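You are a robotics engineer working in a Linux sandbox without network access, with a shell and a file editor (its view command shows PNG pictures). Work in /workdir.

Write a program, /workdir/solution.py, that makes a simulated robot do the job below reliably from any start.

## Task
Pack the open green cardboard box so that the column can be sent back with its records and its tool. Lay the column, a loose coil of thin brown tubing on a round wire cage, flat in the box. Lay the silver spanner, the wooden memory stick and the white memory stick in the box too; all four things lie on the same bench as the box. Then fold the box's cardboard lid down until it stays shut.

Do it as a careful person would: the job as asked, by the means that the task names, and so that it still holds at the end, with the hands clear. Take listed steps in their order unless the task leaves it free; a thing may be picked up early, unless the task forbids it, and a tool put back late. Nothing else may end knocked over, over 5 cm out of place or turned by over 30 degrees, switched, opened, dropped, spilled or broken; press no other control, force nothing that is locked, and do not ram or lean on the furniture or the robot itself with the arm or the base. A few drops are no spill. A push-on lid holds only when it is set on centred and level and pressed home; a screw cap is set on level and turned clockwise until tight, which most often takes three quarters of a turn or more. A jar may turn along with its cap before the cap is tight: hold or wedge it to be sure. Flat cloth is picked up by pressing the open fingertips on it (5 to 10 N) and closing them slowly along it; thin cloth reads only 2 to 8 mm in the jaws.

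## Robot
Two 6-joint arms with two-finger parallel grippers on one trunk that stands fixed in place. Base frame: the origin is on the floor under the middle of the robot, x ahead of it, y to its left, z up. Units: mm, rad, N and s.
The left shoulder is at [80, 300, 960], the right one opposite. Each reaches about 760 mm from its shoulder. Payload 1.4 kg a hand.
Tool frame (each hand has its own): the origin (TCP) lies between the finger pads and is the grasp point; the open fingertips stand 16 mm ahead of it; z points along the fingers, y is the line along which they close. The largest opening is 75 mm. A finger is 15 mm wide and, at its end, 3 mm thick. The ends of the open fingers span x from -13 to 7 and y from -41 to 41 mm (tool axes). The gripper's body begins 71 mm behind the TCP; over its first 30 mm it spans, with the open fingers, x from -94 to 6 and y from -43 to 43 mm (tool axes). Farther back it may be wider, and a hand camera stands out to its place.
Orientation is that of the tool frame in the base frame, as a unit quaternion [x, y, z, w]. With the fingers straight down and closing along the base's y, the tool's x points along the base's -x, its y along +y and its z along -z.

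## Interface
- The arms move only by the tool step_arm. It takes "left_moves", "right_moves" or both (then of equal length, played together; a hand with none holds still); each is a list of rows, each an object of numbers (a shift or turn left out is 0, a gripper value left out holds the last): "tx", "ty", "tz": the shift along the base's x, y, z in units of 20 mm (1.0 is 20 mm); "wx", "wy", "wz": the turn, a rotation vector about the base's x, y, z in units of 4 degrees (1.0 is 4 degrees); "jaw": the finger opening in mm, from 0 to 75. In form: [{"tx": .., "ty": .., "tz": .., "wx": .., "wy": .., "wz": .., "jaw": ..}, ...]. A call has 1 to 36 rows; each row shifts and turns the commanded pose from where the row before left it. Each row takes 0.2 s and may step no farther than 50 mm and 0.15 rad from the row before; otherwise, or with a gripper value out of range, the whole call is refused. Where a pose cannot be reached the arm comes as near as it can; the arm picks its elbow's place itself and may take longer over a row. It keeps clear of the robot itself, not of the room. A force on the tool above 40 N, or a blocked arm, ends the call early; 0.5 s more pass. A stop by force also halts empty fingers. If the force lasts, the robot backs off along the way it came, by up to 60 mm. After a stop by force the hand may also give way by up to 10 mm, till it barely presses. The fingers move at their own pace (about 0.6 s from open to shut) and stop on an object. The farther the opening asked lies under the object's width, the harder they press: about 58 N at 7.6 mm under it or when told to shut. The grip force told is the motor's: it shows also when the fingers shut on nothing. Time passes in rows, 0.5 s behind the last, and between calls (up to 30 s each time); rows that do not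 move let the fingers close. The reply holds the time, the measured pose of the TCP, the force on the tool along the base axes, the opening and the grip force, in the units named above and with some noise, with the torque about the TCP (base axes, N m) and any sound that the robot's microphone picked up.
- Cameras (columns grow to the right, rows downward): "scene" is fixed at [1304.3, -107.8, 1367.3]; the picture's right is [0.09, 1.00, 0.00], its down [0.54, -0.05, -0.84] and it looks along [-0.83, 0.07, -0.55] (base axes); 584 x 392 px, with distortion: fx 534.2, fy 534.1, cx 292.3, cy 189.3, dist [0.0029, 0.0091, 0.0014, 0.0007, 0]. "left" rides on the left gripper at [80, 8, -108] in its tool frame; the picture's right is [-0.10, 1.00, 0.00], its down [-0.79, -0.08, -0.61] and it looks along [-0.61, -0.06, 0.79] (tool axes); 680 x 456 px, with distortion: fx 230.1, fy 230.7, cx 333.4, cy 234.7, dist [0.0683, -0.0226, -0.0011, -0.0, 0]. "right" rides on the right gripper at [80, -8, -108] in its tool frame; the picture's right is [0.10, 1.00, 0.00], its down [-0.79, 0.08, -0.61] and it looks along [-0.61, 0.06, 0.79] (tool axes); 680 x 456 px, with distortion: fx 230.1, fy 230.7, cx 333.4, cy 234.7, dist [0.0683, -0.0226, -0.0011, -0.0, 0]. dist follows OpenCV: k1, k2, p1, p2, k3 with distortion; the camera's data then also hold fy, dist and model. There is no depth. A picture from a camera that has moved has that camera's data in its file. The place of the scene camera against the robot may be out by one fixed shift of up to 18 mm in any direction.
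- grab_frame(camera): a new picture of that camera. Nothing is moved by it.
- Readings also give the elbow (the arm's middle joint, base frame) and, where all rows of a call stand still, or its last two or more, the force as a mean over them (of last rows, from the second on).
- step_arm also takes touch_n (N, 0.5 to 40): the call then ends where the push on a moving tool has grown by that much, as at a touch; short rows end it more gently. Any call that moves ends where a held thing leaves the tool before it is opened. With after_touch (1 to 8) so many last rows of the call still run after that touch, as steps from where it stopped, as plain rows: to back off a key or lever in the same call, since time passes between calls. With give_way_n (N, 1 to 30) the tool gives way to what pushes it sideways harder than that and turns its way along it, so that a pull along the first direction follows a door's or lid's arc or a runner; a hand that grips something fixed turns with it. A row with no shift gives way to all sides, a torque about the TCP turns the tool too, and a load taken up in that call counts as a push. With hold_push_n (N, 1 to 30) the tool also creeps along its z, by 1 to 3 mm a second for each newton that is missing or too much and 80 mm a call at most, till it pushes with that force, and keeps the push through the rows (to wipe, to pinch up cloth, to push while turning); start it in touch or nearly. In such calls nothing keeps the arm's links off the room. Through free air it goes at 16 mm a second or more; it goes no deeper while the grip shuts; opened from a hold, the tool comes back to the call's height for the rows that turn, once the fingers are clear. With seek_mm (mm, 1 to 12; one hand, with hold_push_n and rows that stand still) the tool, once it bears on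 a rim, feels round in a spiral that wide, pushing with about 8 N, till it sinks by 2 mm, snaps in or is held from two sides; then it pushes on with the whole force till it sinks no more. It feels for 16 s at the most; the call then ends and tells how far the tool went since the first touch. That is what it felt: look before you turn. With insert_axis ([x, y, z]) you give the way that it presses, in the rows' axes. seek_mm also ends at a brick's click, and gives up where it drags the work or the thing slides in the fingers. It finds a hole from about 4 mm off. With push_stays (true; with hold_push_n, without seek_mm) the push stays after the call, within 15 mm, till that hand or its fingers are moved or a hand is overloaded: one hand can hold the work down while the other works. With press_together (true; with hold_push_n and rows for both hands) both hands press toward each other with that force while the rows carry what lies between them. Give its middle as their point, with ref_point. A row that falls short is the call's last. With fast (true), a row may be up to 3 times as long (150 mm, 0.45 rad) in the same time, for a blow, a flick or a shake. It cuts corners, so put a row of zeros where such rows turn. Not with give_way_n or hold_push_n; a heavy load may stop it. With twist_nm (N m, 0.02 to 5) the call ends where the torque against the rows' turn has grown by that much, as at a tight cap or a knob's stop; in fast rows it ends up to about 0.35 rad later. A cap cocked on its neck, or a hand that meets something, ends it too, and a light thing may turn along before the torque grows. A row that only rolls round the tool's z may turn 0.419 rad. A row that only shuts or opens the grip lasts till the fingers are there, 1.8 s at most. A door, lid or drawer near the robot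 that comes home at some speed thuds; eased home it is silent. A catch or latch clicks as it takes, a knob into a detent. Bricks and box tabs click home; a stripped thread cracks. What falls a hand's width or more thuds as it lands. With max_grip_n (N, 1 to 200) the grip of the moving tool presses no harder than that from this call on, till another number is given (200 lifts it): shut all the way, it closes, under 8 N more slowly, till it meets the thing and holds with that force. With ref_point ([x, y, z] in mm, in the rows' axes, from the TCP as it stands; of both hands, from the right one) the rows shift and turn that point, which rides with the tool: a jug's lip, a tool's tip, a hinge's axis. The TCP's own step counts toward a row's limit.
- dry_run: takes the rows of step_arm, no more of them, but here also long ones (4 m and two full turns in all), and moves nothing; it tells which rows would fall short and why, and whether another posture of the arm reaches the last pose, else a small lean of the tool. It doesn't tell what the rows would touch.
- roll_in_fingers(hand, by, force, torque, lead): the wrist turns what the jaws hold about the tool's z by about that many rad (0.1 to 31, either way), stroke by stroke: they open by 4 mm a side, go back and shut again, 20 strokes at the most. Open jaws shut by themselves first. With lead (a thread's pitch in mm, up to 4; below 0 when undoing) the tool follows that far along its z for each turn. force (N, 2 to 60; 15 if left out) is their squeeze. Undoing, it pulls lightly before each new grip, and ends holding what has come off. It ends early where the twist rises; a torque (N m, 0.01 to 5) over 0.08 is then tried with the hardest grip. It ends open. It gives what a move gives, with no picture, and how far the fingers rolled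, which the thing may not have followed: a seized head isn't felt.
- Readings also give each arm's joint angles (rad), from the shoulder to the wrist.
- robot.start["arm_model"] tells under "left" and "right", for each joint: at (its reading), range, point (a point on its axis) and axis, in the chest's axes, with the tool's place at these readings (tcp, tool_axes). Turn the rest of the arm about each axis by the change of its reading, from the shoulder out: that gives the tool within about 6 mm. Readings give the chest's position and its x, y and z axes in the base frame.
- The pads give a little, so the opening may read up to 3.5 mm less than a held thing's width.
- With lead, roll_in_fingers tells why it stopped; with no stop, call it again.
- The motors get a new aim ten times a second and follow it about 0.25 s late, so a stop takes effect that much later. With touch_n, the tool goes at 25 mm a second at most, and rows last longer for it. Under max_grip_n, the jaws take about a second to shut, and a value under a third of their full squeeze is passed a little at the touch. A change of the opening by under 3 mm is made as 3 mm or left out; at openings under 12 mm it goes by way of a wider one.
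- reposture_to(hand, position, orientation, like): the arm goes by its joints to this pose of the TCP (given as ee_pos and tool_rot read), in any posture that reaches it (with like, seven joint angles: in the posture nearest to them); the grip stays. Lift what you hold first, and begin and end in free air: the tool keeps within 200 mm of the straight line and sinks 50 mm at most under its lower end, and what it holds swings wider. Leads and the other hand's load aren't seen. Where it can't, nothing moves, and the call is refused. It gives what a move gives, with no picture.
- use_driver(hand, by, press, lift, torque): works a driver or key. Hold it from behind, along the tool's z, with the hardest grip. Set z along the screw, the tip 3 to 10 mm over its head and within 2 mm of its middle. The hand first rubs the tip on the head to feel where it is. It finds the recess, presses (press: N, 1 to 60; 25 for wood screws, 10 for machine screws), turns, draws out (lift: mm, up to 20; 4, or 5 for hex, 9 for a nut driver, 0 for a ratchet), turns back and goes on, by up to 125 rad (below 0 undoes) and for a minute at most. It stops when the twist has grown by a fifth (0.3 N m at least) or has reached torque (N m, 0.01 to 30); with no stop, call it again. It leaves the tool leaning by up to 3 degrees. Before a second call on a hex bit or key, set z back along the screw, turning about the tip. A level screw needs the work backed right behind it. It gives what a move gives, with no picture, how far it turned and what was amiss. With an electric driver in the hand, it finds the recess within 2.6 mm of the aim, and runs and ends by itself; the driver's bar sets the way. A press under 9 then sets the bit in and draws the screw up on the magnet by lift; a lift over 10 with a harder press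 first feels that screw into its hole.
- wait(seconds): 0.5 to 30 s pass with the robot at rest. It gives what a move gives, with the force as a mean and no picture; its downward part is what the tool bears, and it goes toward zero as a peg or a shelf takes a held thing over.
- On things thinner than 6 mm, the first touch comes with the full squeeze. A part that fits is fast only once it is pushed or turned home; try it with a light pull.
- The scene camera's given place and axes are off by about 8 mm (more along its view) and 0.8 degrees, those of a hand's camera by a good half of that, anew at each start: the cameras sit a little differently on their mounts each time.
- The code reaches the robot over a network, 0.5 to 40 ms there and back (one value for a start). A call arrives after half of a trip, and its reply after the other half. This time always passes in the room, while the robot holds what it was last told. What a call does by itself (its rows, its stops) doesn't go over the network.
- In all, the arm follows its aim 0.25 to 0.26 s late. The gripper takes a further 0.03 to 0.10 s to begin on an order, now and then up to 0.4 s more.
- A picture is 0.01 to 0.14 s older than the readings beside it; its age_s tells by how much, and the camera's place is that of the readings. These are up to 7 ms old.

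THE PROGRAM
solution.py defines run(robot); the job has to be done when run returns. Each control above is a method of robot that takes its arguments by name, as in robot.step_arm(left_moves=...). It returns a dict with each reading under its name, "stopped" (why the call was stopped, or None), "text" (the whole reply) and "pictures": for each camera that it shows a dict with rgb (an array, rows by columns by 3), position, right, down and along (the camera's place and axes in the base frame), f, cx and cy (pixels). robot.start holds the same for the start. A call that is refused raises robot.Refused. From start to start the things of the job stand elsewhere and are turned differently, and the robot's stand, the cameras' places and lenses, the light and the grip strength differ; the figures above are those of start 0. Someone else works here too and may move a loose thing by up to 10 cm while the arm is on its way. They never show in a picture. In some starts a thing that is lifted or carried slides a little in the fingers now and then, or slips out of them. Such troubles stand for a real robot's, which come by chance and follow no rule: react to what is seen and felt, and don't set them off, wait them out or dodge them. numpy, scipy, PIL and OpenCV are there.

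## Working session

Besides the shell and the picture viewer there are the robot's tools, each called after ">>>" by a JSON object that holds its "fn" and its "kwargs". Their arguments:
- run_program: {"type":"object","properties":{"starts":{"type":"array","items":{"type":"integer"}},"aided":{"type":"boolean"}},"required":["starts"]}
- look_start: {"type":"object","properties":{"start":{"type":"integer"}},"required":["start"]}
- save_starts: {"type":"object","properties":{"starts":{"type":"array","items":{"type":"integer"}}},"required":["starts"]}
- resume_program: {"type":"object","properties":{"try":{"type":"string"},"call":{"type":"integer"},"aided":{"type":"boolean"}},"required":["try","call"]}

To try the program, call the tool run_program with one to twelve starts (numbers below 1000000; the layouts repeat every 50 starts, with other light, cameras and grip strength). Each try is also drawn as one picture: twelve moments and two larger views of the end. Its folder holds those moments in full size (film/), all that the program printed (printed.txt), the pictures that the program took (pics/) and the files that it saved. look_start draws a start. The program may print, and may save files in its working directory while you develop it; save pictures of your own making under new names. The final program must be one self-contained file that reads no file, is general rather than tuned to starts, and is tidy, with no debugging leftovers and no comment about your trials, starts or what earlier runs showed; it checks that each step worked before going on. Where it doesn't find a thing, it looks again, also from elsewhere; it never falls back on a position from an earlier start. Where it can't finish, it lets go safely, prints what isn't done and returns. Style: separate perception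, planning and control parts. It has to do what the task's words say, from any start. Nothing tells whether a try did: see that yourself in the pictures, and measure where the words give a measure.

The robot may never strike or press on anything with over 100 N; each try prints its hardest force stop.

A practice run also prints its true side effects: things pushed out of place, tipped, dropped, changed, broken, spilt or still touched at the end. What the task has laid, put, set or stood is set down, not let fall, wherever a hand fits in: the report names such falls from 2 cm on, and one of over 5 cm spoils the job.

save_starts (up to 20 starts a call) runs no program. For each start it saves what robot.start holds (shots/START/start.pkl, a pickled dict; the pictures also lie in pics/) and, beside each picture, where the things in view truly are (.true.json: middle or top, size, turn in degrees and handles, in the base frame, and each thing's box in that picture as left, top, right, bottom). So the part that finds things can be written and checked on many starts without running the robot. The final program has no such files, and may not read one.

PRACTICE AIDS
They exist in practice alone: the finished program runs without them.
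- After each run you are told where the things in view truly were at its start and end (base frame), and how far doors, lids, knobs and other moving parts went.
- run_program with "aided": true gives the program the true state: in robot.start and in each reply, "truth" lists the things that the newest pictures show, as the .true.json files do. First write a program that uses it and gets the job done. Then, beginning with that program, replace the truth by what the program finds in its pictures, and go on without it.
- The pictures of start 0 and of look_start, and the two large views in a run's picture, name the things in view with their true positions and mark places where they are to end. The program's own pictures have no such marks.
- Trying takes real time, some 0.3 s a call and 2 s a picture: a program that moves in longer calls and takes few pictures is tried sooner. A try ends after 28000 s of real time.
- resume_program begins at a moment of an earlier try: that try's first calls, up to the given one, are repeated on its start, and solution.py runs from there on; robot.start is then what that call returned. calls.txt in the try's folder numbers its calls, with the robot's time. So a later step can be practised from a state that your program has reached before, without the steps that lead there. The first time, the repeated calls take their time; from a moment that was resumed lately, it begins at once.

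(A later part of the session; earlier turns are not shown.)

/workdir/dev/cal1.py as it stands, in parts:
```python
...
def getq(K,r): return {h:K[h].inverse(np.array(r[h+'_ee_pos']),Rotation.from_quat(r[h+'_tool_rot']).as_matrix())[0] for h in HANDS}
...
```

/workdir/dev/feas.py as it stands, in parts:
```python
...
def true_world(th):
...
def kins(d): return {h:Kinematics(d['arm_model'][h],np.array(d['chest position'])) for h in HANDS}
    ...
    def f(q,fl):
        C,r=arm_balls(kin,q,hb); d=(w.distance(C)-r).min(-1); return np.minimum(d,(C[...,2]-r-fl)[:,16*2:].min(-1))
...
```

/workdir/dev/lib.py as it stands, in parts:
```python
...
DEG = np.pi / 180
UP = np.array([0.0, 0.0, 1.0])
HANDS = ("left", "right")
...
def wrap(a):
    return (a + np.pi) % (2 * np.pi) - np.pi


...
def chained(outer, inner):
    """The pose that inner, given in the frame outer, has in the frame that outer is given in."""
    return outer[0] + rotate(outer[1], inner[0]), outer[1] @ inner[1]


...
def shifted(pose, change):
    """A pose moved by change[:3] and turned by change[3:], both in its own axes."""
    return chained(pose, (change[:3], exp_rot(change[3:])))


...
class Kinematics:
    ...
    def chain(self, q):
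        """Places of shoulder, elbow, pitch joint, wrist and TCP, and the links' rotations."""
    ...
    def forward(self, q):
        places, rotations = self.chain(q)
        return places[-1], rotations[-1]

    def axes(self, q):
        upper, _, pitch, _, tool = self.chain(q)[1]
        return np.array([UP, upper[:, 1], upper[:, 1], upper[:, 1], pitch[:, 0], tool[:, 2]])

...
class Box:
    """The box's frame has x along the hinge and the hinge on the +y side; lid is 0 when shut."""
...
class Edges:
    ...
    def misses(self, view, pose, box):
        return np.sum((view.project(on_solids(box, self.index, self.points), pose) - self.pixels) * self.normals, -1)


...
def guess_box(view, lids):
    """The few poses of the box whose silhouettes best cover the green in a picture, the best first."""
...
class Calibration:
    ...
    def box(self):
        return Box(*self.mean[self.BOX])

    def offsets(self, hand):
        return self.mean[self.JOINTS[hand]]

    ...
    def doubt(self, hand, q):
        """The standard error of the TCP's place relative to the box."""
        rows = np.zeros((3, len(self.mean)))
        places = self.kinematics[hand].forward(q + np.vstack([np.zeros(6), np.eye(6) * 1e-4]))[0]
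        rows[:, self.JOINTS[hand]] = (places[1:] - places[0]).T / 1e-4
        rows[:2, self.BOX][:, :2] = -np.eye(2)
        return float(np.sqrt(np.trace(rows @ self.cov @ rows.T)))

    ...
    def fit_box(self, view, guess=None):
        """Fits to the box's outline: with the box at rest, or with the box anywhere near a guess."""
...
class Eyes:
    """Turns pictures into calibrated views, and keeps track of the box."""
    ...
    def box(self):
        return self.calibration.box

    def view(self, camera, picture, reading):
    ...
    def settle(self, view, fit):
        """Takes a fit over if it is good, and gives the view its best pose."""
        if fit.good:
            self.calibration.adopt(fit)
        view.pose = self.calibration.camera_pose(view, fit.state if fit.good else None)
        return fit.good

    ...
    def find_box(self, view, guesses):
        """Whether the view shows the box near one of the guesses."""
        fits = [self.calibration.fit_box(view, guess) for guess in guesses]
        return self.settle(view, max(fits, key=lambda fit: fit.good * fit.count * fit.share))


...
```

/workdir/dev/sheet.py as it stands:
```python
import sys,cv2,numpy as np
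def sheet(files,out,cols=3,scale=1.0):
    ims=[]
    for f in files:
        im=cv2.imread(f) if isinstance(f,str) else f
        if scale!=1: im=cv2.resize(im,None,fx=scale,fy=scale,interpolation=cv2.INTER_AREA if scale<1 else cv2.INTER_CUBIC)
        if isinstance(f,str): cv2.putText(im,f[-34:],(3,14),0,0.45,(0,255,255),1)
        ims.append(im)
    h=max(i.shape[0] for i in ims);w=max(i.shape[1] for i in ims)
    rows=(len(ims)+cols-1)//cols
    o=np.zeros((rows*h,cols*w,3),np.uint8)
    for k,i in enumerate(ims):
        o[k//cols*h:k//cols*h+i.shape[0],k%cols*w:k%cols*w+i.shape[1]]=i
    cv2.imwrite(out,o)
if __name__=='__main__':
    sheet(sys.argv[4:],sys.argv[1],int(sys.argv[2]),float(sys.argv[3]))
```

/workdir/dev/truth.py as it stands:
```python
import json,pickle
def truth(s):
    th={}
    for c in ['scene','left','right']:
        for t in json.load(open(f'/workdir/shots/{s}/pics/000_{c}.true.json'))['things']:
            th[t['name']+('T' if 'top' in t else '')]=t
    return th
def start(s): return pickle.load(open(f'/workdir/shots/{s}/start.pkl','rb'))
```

View /workdir/view/a.png

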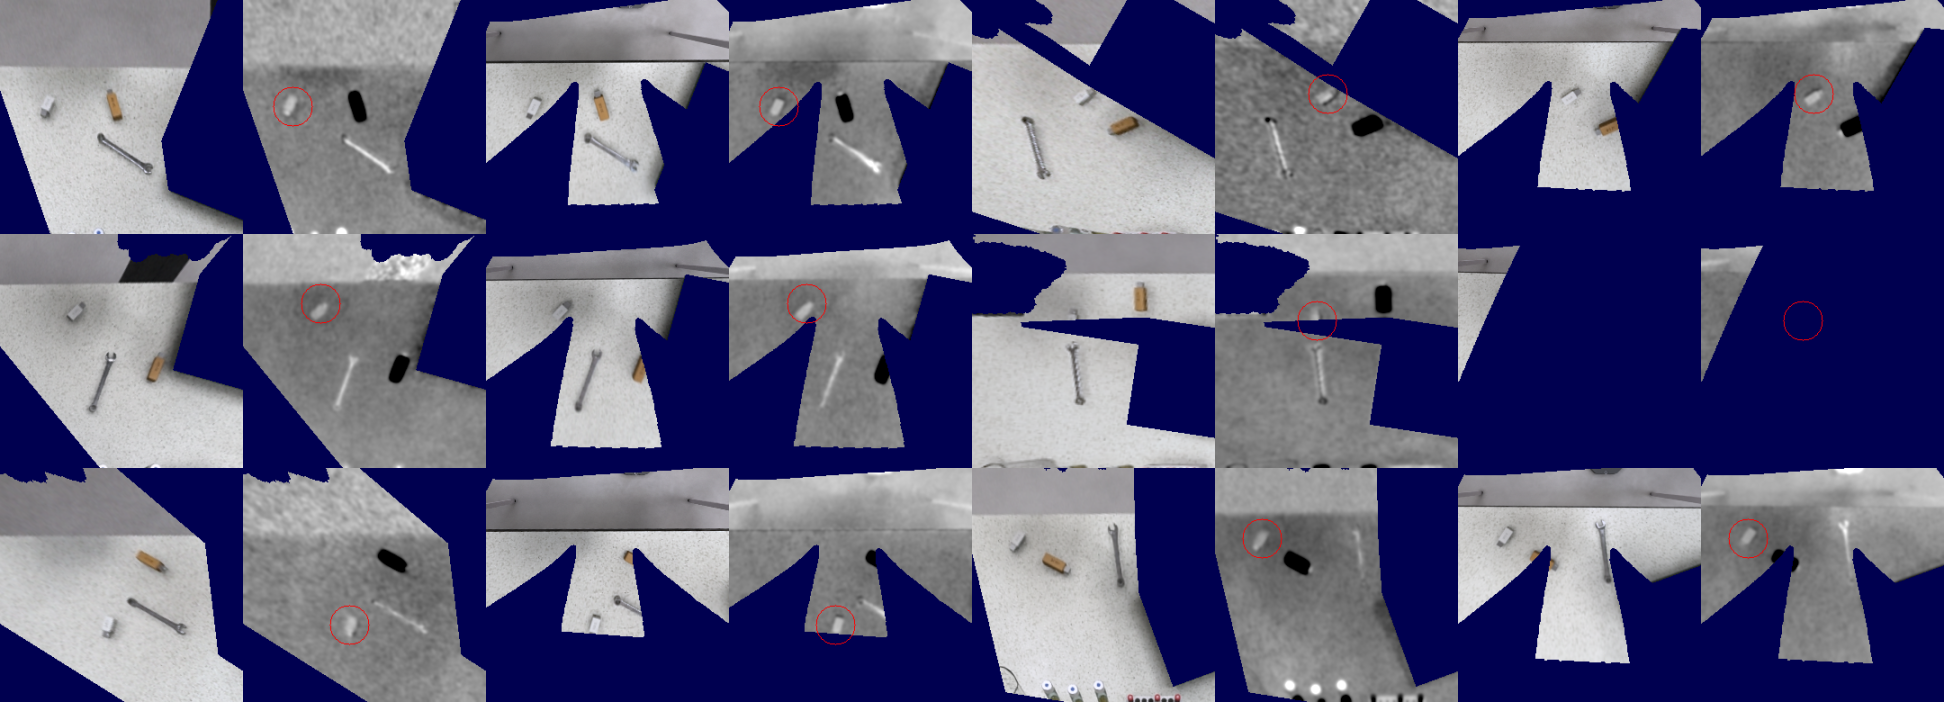

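```bash
cd /workdir/dev; cat > t7.py <<'EOF'
from feas import *
np.set_printoptions(precision=1,suppress=True,linewidth=200)
s=int(sys.argv[1])
log,st=pickle.load(open(f'../runs/007_start{s}/log.pkl','rb'));K=kins(st);E=Eyes(K,st);box,T=true_world(log[0][3])
v=E.view('scene',st['pictures']['scene'],st);E.find_box(v,guess_box(v,[80*DEG]));C=E.calibration
err=lambda b:np.array([b.x-box.x,b.y-box.y,wrap(b.yaw-box.yaw)/DEG,(b.lid-box.lid)/DEG])
for c,pic,r,th in log[::int(sys.argv[2])]:
    v=E.view(c,pic,r);f=C.fit_box(v);E.settle(v,f)
    print(c[0],f'{f.count:3d}/{f.share:.2f}/{f.surprise:3.0f}',err(E.box),np.sqrt(np.diag(C.cov))[30:32],C.offsets('left')/DEG,C.offsets('right')/DEG,C.mean[6:9],round(C.doubt(c,v.angles[c]),1) if c!='scene' else '')
EOF
python t7.py 2 1
```

```text
s 228/1.00/  0 [ 8.3  4.9 -0.5  0.8] [12.2 14. ] [0. 0. 0. 0. 0. 0.] [0. 0. 0. 0. 0. 0.] [0. 0. 0.] 
l  57/0.93/  1 [13.3  1.5 -0.3  0.8] [4.9 4.6] [ 0.  -0.3 -0.2 -3.  -0.4  0.4] [0. 0. 0. 0. 0. 0.] [-4.4  1.4 -6. ] 6.9
l 148/0.99/  3 [14.3  0.3 -0.1  0.2] [3. 4.] [-0.2 -0.3 -0.4 -2.7 -0.4  0.2] [0. 0. 0. 0. 0. 0.] [-4.2  1.1 -6. ] 3.2
l 218/0.99/  5 [16.4 -0.8 -0.   0.4] [2.7 4. ] [-0.2  0.1 -0.6 -2.8 -0.3  0.1] [0. 0. 0. 0. 0. 0.] [-3.9  0.7 -6.2] 3.8
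l 133/0.99/  2 [16.5 -1.2 -0.   0.6] [2.6 4. ] [-0.1  0.1 -0.5 -2.9 -0.2  0.2] [0. 0. 0. 0. 0. 0.] [-3.8  0.6 -6.3] 3.3
l 154/0.97/  8 [15.7 -1.1 -0.2  0.7] [2.5 3.9] [-0.  -0.1 -0.4 -2.9 -0.2  0.4] [0. 0. 0. 0. 0. 0.] [-4.   1.1 -6.5] 2.5
l 177/0.99/  1 [16.2 -1.2 -0.2  0.5] [2.4 4. ] [-0.   0.  -0.5 -2.9 -0.2  0.4] [0. 0. 0. 0. 0. 0.] [-4.   1.  -6.4] 2.9
l 121/0.67/  5 [16.1 -1.  -0.2  1. ] [2.4 4. ] [-0.  -0.1 -0.5 -2.8 -0.3  0.3] [0. 0. 0. 0. 0. 0.] [-3.8  1.1 -6.3] 2.4
l 117/0.94/  2 [16.2 -1.1 -0.3  0.9] [2.4 4. ] [-0.  -0.1 -0.5 -2.8 -0.3  0.3] [0. 0. 0. 0. 0. 0.] [-3.9  1.1 -6.3] 3.0
l 164/0.98/  2 [16.  -1.2 -0.2  0.4] [2.4 4. ] [-0.  -0.1 -0.5 -2.8 -0.3  0.3] [0. 0. 0. 0. 0. 0.] [-3.9  1.1 -6.3] 2.5
l 140/0.95/  1 [15.9 -1.3 -0.3  0.6] [2.4 4. ] [-0.  -0.2 -0.5 -2.8 -0.3  0.4] [0. 0. 0. 0. 0. 0.] [-3.9  1.2 -6.3] 2.2
l 125/0.79/  7 [16.1 -0.7 -0.1  0.5] [2.4 4. ] [-0.1 -0.2 -0.5 -2.8 -0.4  0.3] [0. 0. 0. 0. 0. 0.] [-4.1  1.2 -6.3] 2.0
l 170/0.93/  2 [16.4 -0.7 -0.1  0.5] [2.4 4. ] [-0.1 -0.1 -0.6 -2.8 -0.4  0.3] [0. 0. 0. 0. 0. 0.] [-4.1  1.1 -6.2] 3.5
l 133/0.96/  1 [16.4 -0.7 -0.1  0.6] [2.4 4. ] [-0.1 -0.1 -0.6 -2.8 -0.4  0.3] [0. 0. 0. 0. 0. 0.] [-4.1  1.1 -6.2] 2.0
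l 163/0.97/  3 [16.5 -0.3 -0.1  0.6] [2.4 4. ] [-0.1 -0.1 -0.5 -2.8 -0.4  0.3] [0. 0. 0. 0. 0. 0.] [-4.2  1.1 -6.3] 2.2
l  92/0.63/  3 [16.4 -0.4 -0.2  0.8] [2.4 4. ] [-0.1 -0.1 -0.5 -2.8 -0.4  0.3] [0. 0. 0. 0. 0. 0.] [-4.1  1.1 -6.4] 2.3
l 129/0.83/  4 [16.1 -0.7 -0.3  0.6] [2.4 4. ] [-0.1 -0.2 -0.5 -2.8 -0.4  0.3] [0. 0. 0. 0. 0. 0.] [-4.1  1.1 -6.4] 2.3
l 209/0.95/  6 [16.5 -0.9 -0.1  0.6] [2.4 4. ] [-0.1 -0.1 -0.6 -2.7 -0.4  0.3] [0. 0. 0. 0. 0. 0.] [-4.1  1.  -6.4] 3.7
l 169/0.95/  2 [16.2 -0.8 -0.2  0.6] [2.4 4. ] [-0.1 -0.1 -0.6 -2.7 -0.4  0.3] [0. 0. 0. 0. 0. 0.] [-4.1  1.1 -6.4] 2.7
l  71/0.99/  0 [16.2 -0.9 -0.2  0.8] [2.4 4. ] [-0.1 -0.1 -0.6 -2.7 -0.4  0.3] [0. 0. 0. 0. 0. 0.] [-4.2  1.  -6.4] 2.7
l 165/0.95/  5 [16.2 -0.8 -0.3  0.5] [2.3 4. ] [-0.1 -0.1 -0.6 -2.8 -0.3  0.4] [0. 0. 0. 0. 0. 0.] [-4.3  1.1 -6.2] 3.1
l  68/0.97/  2 [16.1 -1.1 -0.3  0.6] [2.4 4. ] [-0.1 -0.1 -0.5 -2.8 -0.3  0.4] [0. 0. 0. 0. 0. 0.] [-4.2  1.1 -6.1] 2.2
l 118/0.81/  2 [16.5 -0.7 -0.3  0.6] [2.4 4. ] [-0.1 -0.2 -0.5 -2.8 -0.3  0.4] [0. 0. 0. 0. 0. 0.] [-4.2  1.1 -6. ] 2.0
l 138/0.98/  4 [16.5 -0.4 -0.2  0.5] [2.4 4. ] [-0.1 -0.2 -0.5 -2.8 -0.3  0.4] [0. 0. 0. 0. 0. 0.] [-4.2  1.1 -5.9] 2.7
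r  51/0.82/ 10 [11.2 -9.5 -1.2  0.5] [1.6 2.6] [-1.  -0.2 -0.5 -2.8 -0.3  0.4] [ 0.7  1.   0.1 -0.9  1.8  1.8] [-4.2  1.1 -6. ] 5.9
r 118/0.71/ 33 [  5.8 -17.3  -2.3   0.9] [1.3 2.1] [-1.9 -0.2 -0.4 -2.8 -0.3  0.4] [-1.3  0.7 -0.1  1.6  1.6  0.8] [-4.2  1.2 -6.2] 1.9
r 111/0.75/ 10 [  4.4 -19.4  -2.5   0.7] [1.2 2. ] [-2.1 -0.2 -0.4 -2.8 -0.3  0.4] [-1.7  0.6 -0.4  2.4  1.3  0.5] [-4.2  1.2 -6.2] 1.8
r 137/0.91/ 12 [  3.7 -20.7  -2.6   0.5] [1.1 1.8] [-2.2 -0.2 -0.4 -2.8 -0.3  0.4] [-1.9  0.5 -0.4  2.9  1.1  0.4] [-4.2  1.2 -6.2] 2.2
r 156/0.93/  8 [  2.3 -22.8  -2.8   0.4] [1.  1.6] [-2.4 -0.3 -0.4 -2.8 -0.3  0.4] [-2.2  0.2 -0.1  3.2  1.   0.1] [-4.2  1.2 -6.2] 1.7
r 101/0.69/  6 [  2.1 -22.8  -2.7   0.4] [1.  1.6] [-2.5 -0.3 -0.4 -2.8 -0.3  0.4] [-2.4  0.2 -0.2  3.4  1.  -0.1] [-4.2  1.2 -6.2] 1.7
r 159/0.76/  4 [  1.9 -23.5  -2.7   0.6] [1.  1.6] [-2.5 -0.3 -0.4 -2.8 -0.3  0.4] [-2.5  0.   0.1  3.2  1.  -0.2] [-4.2  1.2 -6.2] 1.6
r 161/0.98/  2 [  1.7 -23.7  -2.8   0.5] [1.  1.5] [-2.6 -0.3 -0.4 -2.8 -0.3  0.4] [-2.5  0.   0.1  3.2  1.  -0.2] [-4.2  1.2 -6.2] 1.5
r 103/0.64/  5 [  2.6 -23.1  -2.7   0.7] [1.  1.5] [-2.5 -0.3 -0.4 -2.8 -0.3  0.4] [-2.3  0.2  0.   3.   1.1 -0.1] [-4.2  1.2 -6.2] 1.5
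r 123/0.50/  8 [  2.6 -23.1  -2.7   0.7] [1.  1.5] [-2.5 -0.3 -0.4 -2.8 -0.3  0.4] [-2.3  0.2  0.   3.   1.1 -0.1] [-4.2  1.2 -6.2] 1.6
r  81/0.74/ 10 [  2.  -23.8  -2.9   0.6] [0.9 1.5] [-2.6 -0.3 -0.4 -2.8 -0.3  0.4] [-2.4  0.1  0.1  3.2  1.  -0.2] [-4.2  1.2 -6.2] 1.5
r 109/0.91/  4 [  2.2 -23.7  -3.    0.4] [0.9 1.5] [-2.5 -0.3 -0.4 -2.8 -0.3  0.4] [-2.4  0.1  0.   3.3  1.1 -0.2] [-4.2  1.2 -6.2] 1.3
r 146/0.76/  7 [  1.7 -24.8  -3.    0.5] [0.9 1.4] [-2.6 -0.3 -0.4 -2.8 -0.3  0.4] [-2.5  0.   0.1  3.4  1.  -0.3] [-4.2  1.2 -6.2] 1.6
r 149/0.94/ 20 [  1.1 -25.1  -3.    0.3] [0.9 1.4] [-2.7 -0.3 -0.4 -2.8 -0.3  0.4] [-2.6  0.   0.1  3.5  1.  -0.4] [-4.2  1.2 -6.2] 1.2
r  68/0.78/  1 [  1.3 -25.1  -3.1   0.3] [0.9 1.4] [-2.7 -0.3 -0.4 -2.8 -0.3  0.4] [-2.6  0.1  0.1  3.5  1.  -0.4] [-4.2  1.2 -6.2] 1.1
r 149/0.96/  3 [  1.  -25.7  -3.1   0.2] [0.9 1.4] [-2.7 -0.3 -0.4 -2.8 -0.3  0.4] [-2.6 -0.   0.1  3.5  1.  -0.4] [-4.2  1.2 -6.2] 1.5
r 135/0.67/  4 [  1.  -25.1  -3.    0.4] [0.9 1.4] [-2.7 -0.3 -0.4 -2.8 -0.3  0.4] [-2.6  0.   0.1  3.5  1.  -0.5] [-4.2  1.2 -6.2] 1.3
r 136/0.96/  3 [  0.9 -24.9  -3.    0.4] [0.9 1.4] [-2.7 -0.3 -0.4 -2.8 -0.3  0.4] [-2.6  0.   0.1  3.5  1.  -0.5] [-4.2  1.2 -6.2] 1.2
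r  97/0.83/  2 [  0.7 -25.   -3.    0.5] [0.9 1.4] [-2.7 -0.3 -0.4 -2.8 -0.3  0.4] [-2.6  0.   0.1  3.6  1.  -0.5] [-4.2  1.2 -6.2] 1.2
r 105/0.86/  2 [  0.7 -25.5  -3.    0.3] [0.9 1.4] [-2.7 -0.3 -0.4 -2.8 -0.3  0.4] [-2.7  0.   0.1  3.6  1.  -0.5] [-4.2  1.2 -6.2] 1.4
r 161/0.97/  1 [  0.8 -25.3  -3.    0.5] [0.9 1.4] [-2.7 -0.3 -0.4 -2.8 -0.3  0.4] [-2.7  0.   0.1  3.6  1.  -0.5] [-4.2  1.2 -6.2] 1.3
r 123/0.92/  3 [  0.6 -25.4  -3.1   0.2] [0.9 1.4] [-2.7 -0.3 -0.4 -2.8 -0.3  0.4] [-2.7  0.   0.1  3.7  1.  -0.6] [-4.2  1.2 -6.2] 1.1
r  61/0.73/ 24 [  0.4 -25.9  -3.   -0.1] [0.9 1.4] [-2.8 -0.3 -0.4 -2.8 -0.3  0.4] [-2.8  0.   0.1  3.6  1.  -0.6] [-4.2  1.2 -6.2] 1.2
```

```bash
cd /workdir/dev; python cal1.py; cat > cal3.py <<'EOF'
from cal1 import *
import copy
np.set_printoptions(precision=1,suppress=True,linewidth=220)
data=pickle.load(open('cal1.pkl','rb'))
def grav(k,q):
    (sh,el,kn,wr,tcp),(u,f,p,l,t)=k.chain(q);ax=k.axes(q)
    masses=[((sh+el)/2,1.2,1),((el+kn)/2,1.0,2),((kn+wr)/2-40*p[:,0],.45,3),(wr,.4,4),(wr+t@[0,0,70],.65,5)]
    pts=[k.base,sh,el,kn,wr,wr]
    return np.array([sum(m*9.81e-3*np.cross(c-pts[j],-UP)@ax[j] for c,m,n in masses if n>=j) for j in range(6)])
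for s in data:
  st=start(s);K=kins(st);box,T=true_world(truth(s))
  for h in HANDS:
    k=K[h];V=[(v,e) for v,e,r in data[s] if v.camera==h and len(e.index)>60 and np.median(abs(e.misses(v,v.pose,box)))<.3]
    p,R=k.forward(V[0][0].angles[h]);mount=(R.T@(V[0][0].told[0]-p),R.T@V[0][0].told[1])
    G=np.array([grav(k,v.angles[h]) for v,e in V]);Q=np.array([v.angles[h] for v,e in V])
    for name in('base0','boxfree','grav','gain','links'):
        sig=np.r_[[3]*6,[4]*3,[.5]*3,[1 if name=='grav' else 1e-4]*6,[30,30,3] if name=='boxfree' else [.4,.4,.4],[3 if name=='gain' else 1e-4]*6,[10 if name=='links' else 1e-4]*5,.5]
        def f(z):
            x=z*sig;b=Box(box.x+x[18],box.y+x[19],box.yaw+x[20]*DEG,box.lid+x[32]*DEG)
            kk=copy.copy(k);kk.upper+=x[27];kk.fore+=x[28];kk.drop+=x[29];kk.offset+=x[30];kk.base=k.base+[0,0,x[31]]
            P,R=kk.forward(Q+x[:6]*DEG+x[12:18]*DEG*G+x[21:27]/100*(Q-Q.mean(0)));m=shifted(mount,np.r_[x[6:9],x[9:12]*DEG])
            return np.concatenate([e.misses(v,chained((P[i],R[i]),m),b)[::3] for i,(v,e) in enumerate(V)]+[z])
        r=least_squares(f,np.zeros(33),loss='soft_l1');x=r.x*sig
        print(s,h,name,'mad %.2f'%np.median(abs(r.fun[:-33])),'off',x[:6],'mount',x[6:12],{'base0':'','boxfree':x[18:21],'grav':x[12:18],'gain':x[21:27],'links':x[27:32]}[name])
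EOF
python cal3.py
```

```text
2 left base0 mad 0.55 off [-0.1  0.2 -0.9 -2.2 -0.4  0.3] mount [-2.6  1.1 -8.3 -0.4 -0.6 -0.2] 
2 left boxfree mad 0.57 off [-0.2  0.2 -0.9 -2.3 -0.4  0.3] mount [-2.5  0.9 -8.  -0.4 -0.6 -0.2] [13.3 -1.3 -0.3]
2 left grav mad 0.51 off [-0.1  0.1 -0.7 -2.4 -0.5  0.2] mount [-3.   2.1 -8.8 -0.2 -0.5 -0.2] [-0.   0.  -0.  -0.1 -0.8  0. ]
2 left gain mad 0.47 off [-0.1  0.2 -0.8 -2.5 -0.4  0.2] mount [-3.1  2.1 -8.  -0.2 -0.5 -0.2] [-0.4 -0.1 -0.3 -0.3  0.1 -0.3]
2 left links mad 0.52 off [-0.2  0.3 -0.7 -2.6 -0.4  0.3] mount [-2.1  2.  -8.4 -0.3 -0.6 -0.2] [-1.3 -0.6  0.  -1.5  2.4]
2 right base0 mad 0.57 off [ 0.1  0.3 -0.1  4.   0.9 -0.5] mount [ 5.2  1.2  0.3 -0.4  0.  -0.2] 
2 right boxfree mad 0.58 off [-0.1  0.3 -0.   4.   0.9 -0.5] mount [ 5.2  1.4  0.1 -0.4  0.  -0.1] [-15.3  -2.   -0.4]
2 right grav mad 0.56 off [ 0.1  0.5  0.4  3.8  1.  -0.4] mount [ 5.4  1.7 -0.  -0.4  0.  -0.1] [-0.  -0.  -0.1  0.1 -0.5 -0. ]
2 right gain mad 0.53 off [ 0.1  1.1 -0.7  3.9  0.8 -0.3] mount [ 6.4  1.8 -1.  -0.4 -0.1 -0.3] [-0.3 -0.1  0.3  0.2  0.4  0.4]
2 right links mad 0.52 off [ 0.   0.4 -0.3  4.   0.9 -0.4] mount [ 5.3  2.4  0.3 -0.3  0.  -0.1] [-0.6  1.7 -0.5 -3.  -1. ]
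12 left base0 mad 0.53 off [-0.2  0.1  0.1  1.  -0.8  1.8] mount [-1.5  1.1  5.6 -0.2 -0.2 -0. ] 
12 left boxfree mad 0.53 off [-0.1  0.1  0.1  1.  -0.8  1.8] mount [-1.6  1.1  5.5 -0.2 -0.2 -0. ] [-4.6  1.4  0.2]
12 left grav mad 0.51 off [-0.3  0.   0.   1.  -0.8  1.8] mount [-1.8  1.6  5.  -0.2 -0.2  0. ] [-0.   0.   0.  -0.1 -0.1 -0. ]
12 left gain mad 0.53 off [-0.2  0.9 -0.6  1.1 -0.7  1.8] mount [-2.3  1.2  5.4 -0.3 -0.1  0.1] [-0.6 -0.1  0.3  0.3 -0.1 -0.2]
12 left links mad 0.49 off [-0.2  0.5 -0.   0.8 -0.7  1.8] mount [-2.2  1.5  4.8 -0.3 -0.1  0. ] [ 0.9 -0.5  1.7 -2.3  1.5]
12 right base0 mad 0.55 off [-0.8  0.1 -0.1  0.9 -0.9  3.4] mount [-0.1 -4.4 -0.3 -0.5 -0.2 -0.1] 
12 right boxfree mad 0.56 off [-0.5  0.  -0.   0.9 -0.9  3.4] mount [-0.1 -4.3 -0.4 -0.5 -0.2 -0.1] [-3.   2.7  0.1]
12 right grav mad 0.53 off [-0.8 -0.5 -0.6  0.8 -0.9  3.3] mount [-0.5 -4.2 -0.1 -0.4 -0.2 -0.1] [ 0.   0.   0.2 -0.   0.1 -0. ]
12 right gain mad 0.49 off [-0.8 -0.2  0.4  0.6 -1.   3.4] mount [ 0.1 -4.7 -0.2 -0.5 -0.3 -0.1] [-0.2 -0.4 -0.6 -0.3 -0.1  0.1]
12 right links mad 0.46 off [-0.7 -0.1 -0.1  0.9 -1.   3.4] mount [-0.2 -3.3 -1.  -0.4 -0.3 -0.1] [-0.9 -2.1 -0.  -0.8 -2.1]
27 left base0 mad 0.50 off [-0.6  0.2  0.6  4.3 -1.7  0.8] mount [ 1.7 -2.2  4.   0.3  0.2  0.1] 
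27 left boxfree mad 0.49 off [-0.   0.2  0.6  4.3 -1.7  0.8] mount [ 1.8 -2.2  3.8  0.3  0.2  0.1] [-20.    4.9   0.3]
27 left grav mad 0.46 off [-0.6  0.3  1.6  4.4 -1.7  0.8] mount [ 1.8 -2.9  4.4  0.3  0.1  0.1] [ 0.  -0.  -0.2  0.3  0.3  0. ]
27 left gain mad 0.47 off [-0.5  0.6 -0.3  4.9 -1.7  0.8] mount [ 1.7 -2.8  5.3  0.3  0.2  0.1] [-0.3  0.1  0.3 -0.3 -0.4 -0.1]
27 left links mad 0.49 off [-0.6  0.4  0.3  4.4 -1.7  0.7] mount [ 1.6 -2.1  4.1  0.3  0.2  0.1] [ 1.1  1.7  0.2 -2.6 -0.8]
27 right base0 mad 0.47 off [-0.4  0.5 -0.2  4.6 -0.2 -1.1] mount [ 2.   5.9  2.2 -0.5 -0.  -0.1] 
27 right boxfree mad 0.47 off [-0.5  0.5 -0.2  4.6 -0.2 -1. ] mount [ 1.9  6.   1.8 -0.5 -0.  -0.1] [-15.   -1.6  -0.2]
27 right grav mad 0.47 off [-0.4  0.3  0.1  4.6 -0.2 -1.1] mount [ 2.2  5.7  2.5 -0.5 -0.  -0.2] [-0.   0.  -0.1  0.2  0.1  0. ]
27 right gain mad 0.45 off [-0.4  1.1 -1.2  5.  -0.2 -0.9] mount [ 2.7  4.6  2.6 -0.7 -0.2 -0.3] [-1.  -0.9 -0.3 -0.7 -0.8  0. ]
27 right links mad 0.48 off [-0.3  0.5 -0.5  4.8 -0.2 -1. ] mount [ 2.6  6.7  1.4 -0.5 -0.1 -0.2] [ 0.5  0.3  0.1 -2.6 -2.4]
```

```bash
cd /workdir/dev; cat > cal4.py <<'EOF'
from cal1 import *
import copy
np.set_printoptions(precision=1,suppress=True,linewidth=220)
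data=pickle.load(open('cal1.pkl','rb'))
for s in data:
  st=start(s);K=kins(st);box,T=true_world(truth(s))
  for h in HANDS:
    k=K[h];V=[(v,e) for v,e,r in data[s] if v.camera==h and len(e.index)>60 and np.median(abs(e.misses(v,v.pose,box)))<.3]
    p,R=k.forward(V[0][0].angles[h]);mount=(R.T@(V[0][0].told[0]-p),R.T@V[0][0].told[1])
    Q=np.array([v.angles[h] for v,e in V]);q0=getq(K,st)[h]
    for name in('base','share','both'):
        sig=np.r_[[3]*6,[4]*3,[.5]*3,[20 if name!='share' else 1e-4]*3,[.3,.3,.3,.5],[1 if name!='base' else 1e-4]]
        def tool(x,Q):
            P,R=k.forward(Q+x[:6]*DEG);P0=k.forward(Q)[0]
            return P+x[12:15]+x[19]*(P0-k.forward(Q+x[:6]*DEG*[0,0,0,1,1,1])[0]),R
        def f(z):
            x=z*sig;b=Box(box.x+x[15],box.y+x[16],box.yaw+x[17]*DEG,box.lid+x[18]*DEG)
            P,R=tool(x,Q);m=shifted(mount,np.r_[x[6:9],x[9:12]*DEG])
            m=np.concatenate([e.misses(v,chained((P[i],R[i]),m),b)[::3] for i,(v,e) in enumerate(V)])
            return np.r_[np.sign(m)*np.sqrt(2*(np.sqrt(1+m*m)-1)),z]
        r=least_squares(f,np.zeros(20));x=r.x*sig
        print(s,h,name,'mad %.2f'%np.median(abs(r.fun[:-20])),'off',x[:6],'mount',x[6:12],'base',x[12:15],'share %.2f'%x[19],'lid %.2f'%x[18],'home err',tool(x,q0)[0]-k.forward(q0)[0])
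EOF
python cal4.py
```

```text
2 left base mad 0.52 off [ 0.2  0.3 -0.6 -2.6 -0.4  0.5] mount [-2.8  0.4 -7.5 -0.4 -0.6 -0.3] base [-15.1  -1.7   2.7] share 0.00 lid 0.05 home err [-1.3  0.9  1.5]
2 left share mad 0.68 off [-0.8  0.3 -0.8 -2.2 -0.8  0.2] mount [ -2.4   4.8 -11.8  -0.3  -0.5  -0.3] base [-0.  0.  0.] share 0.48 lid -0.60 home err [ 8.9 -3.5  0.6]
2 left both mad 0.51 off [ 0.2  0.3 -0.7 -2.6 -0.4  0.4] mount [-2.6  0.7 -7.5 -0.4 -0.6 -0.3] base [-14.9  -1.8   2.7] share 0.08 lid 0.05 home err [-1.5  0.7  1.6]
2 right base mad 0.55 off [ 0.3  0.3 -0.   4.   0.9 -0.4] mount [ 5.1  1.3  0.1 -0.4  0.  -0.2] base [17.5 -1.5  0.3] share -0.00 lid -0.06 home err [ 0.5 -2.8  2.1]
2 right share mad 0.83 off [-0.7  0.5 -0.9  4.5  0.8 -0.5] mount [ 5.1 -3.5  3.6 -0.7 -0.  -0.2] base [ 0.  0. -0.] share 0.16 lid 0.81 home err [-11.6  -6.1   3.7]
2 right both mad 0.54 off [ 0.4  0.6 -0.3  3.8  0.8 -0.3] mount [ 5.2  2.8  0.  -0.3  0.  -0.2] base [18.6 -2.1 -0.2] share -0.21 lid -0.04 home err [ 0.3 -2.8  1.7]
12 left base mad 0.52 off [-0.3  0.3  0.2  0.8 -0.8  1.8] mount [-1.6  0.7  5.7 -0.3 -0.2 -0. ] base [5.3 0.6 2.1] share -0.00 lid 0.82 home err [0.5 2.4 0.2]
12 left share mad 0.53 off [-0.   0.2 -0.1  1.  -0.7  1.8] mount [-1.5  0.8  6.5 -0.2 -0.2 -0. ] base [ 0. -0.  0.] share -0.03 lid 0.91 home err [-3.8  3.6  0.1]
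12 left both mad 0.51 off [-0.4  0.4  0.1  0.8 -0.7  1.8] mount [-2.1  1.1  5.9 -0.2 -0.2  0. ] base [5.5 0.6 1.8] share -0.29 lid 0.83 home err [0.3 3.  0.1]
12 right base mad 0.53 off [-0.6  0.  -0.1  0.9 -0.9  3.4] mount [-0.1 -4.3 -0.4 -0.5 -0.2 -0.1] base [ 2.6 -1.9 -0.5] share -0.00 lid 0.09 home err [-0.8  0.1  0.4]
12 right share mad 0.48 off [-0.9  0.3 -0.3  0.7 -0.8  3.4] mount [-3.1 -3.4 -0.7 -0.4 -0.3  0.1] base [0. 0. 0.] share -0.98 lid 0.11 home err [-4.3  4.3  0.2]
12 right both mad 0.48 off [-0.5  0.3 -0.2  0.7 -0.8  3.4] mount [-3.1 -3.  -1.1 -0.4 -0.3  0.1] base [ 3.7 -2.7 -0.5] share -1.01 lid 0.15 home err [-1.2  4.   0.1]
27 left base mad 0.48 off [-0.3  0.2  0.6  4.3 -1.7  0.8] mount [ 1.7 -2.2  3.8  0.3  0.2  0.1] base [21.4 -2.3 -0.1] share -0.00 lid 0.66 home err [  2.  -10.6   1. ]
27 left share mad 1.15 off [ 1.  -0.3  0.7  3.9 -1.2  1.2] mount [ 1.1 -6.1  9.6  0.5  0.2  0.2] base [ 0. -0.  0.] share 0.39 lid 0.11 home err [-16.1  -0.5   1.1]
27 left both mad 0.47 off [-0.4  0.3  0.5  4.3 -1.6  0.7] mount [ 1.8 -1.6  3.9  0.4  0.2  0.1] base [21.8 -2.1 -0.1] share -0.07 lid 0.66 home err [  2.  -10.7   0.9]
27 right base mad 0.46 off [-0.2  0.4 -0.2  4.7 -0.2 -1. ] mount [ 1.9  6.1  1.8 -0.5 -0.  -0.1] base [16.3 -0.2 -0.6] share -0.00 lid 0.67 home err [-2.6 -1.9  2.1]
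27 right share mad 0.64 off [-1.2  0.8 -0.8  4.5 -0.5 -1.3] mount [ 2.7  3.6  6.9 -0.5 -0.1 -0.2] base [ 0.  0. -0.] share 0.16 lid 0.28 home err [-12.7  -6.4   1.7]
27 right both mad 0.45 off [-0.2  0.5 -0.5  4.7 -0.2 -1. ] mount [ 2.5  7.4  1.4 -0.5 -0.1 -0.2] base [18.1 -0.5 -1.6] share -0.16 lid 0.61 home err [-2.6 -1.7  1.9]
```

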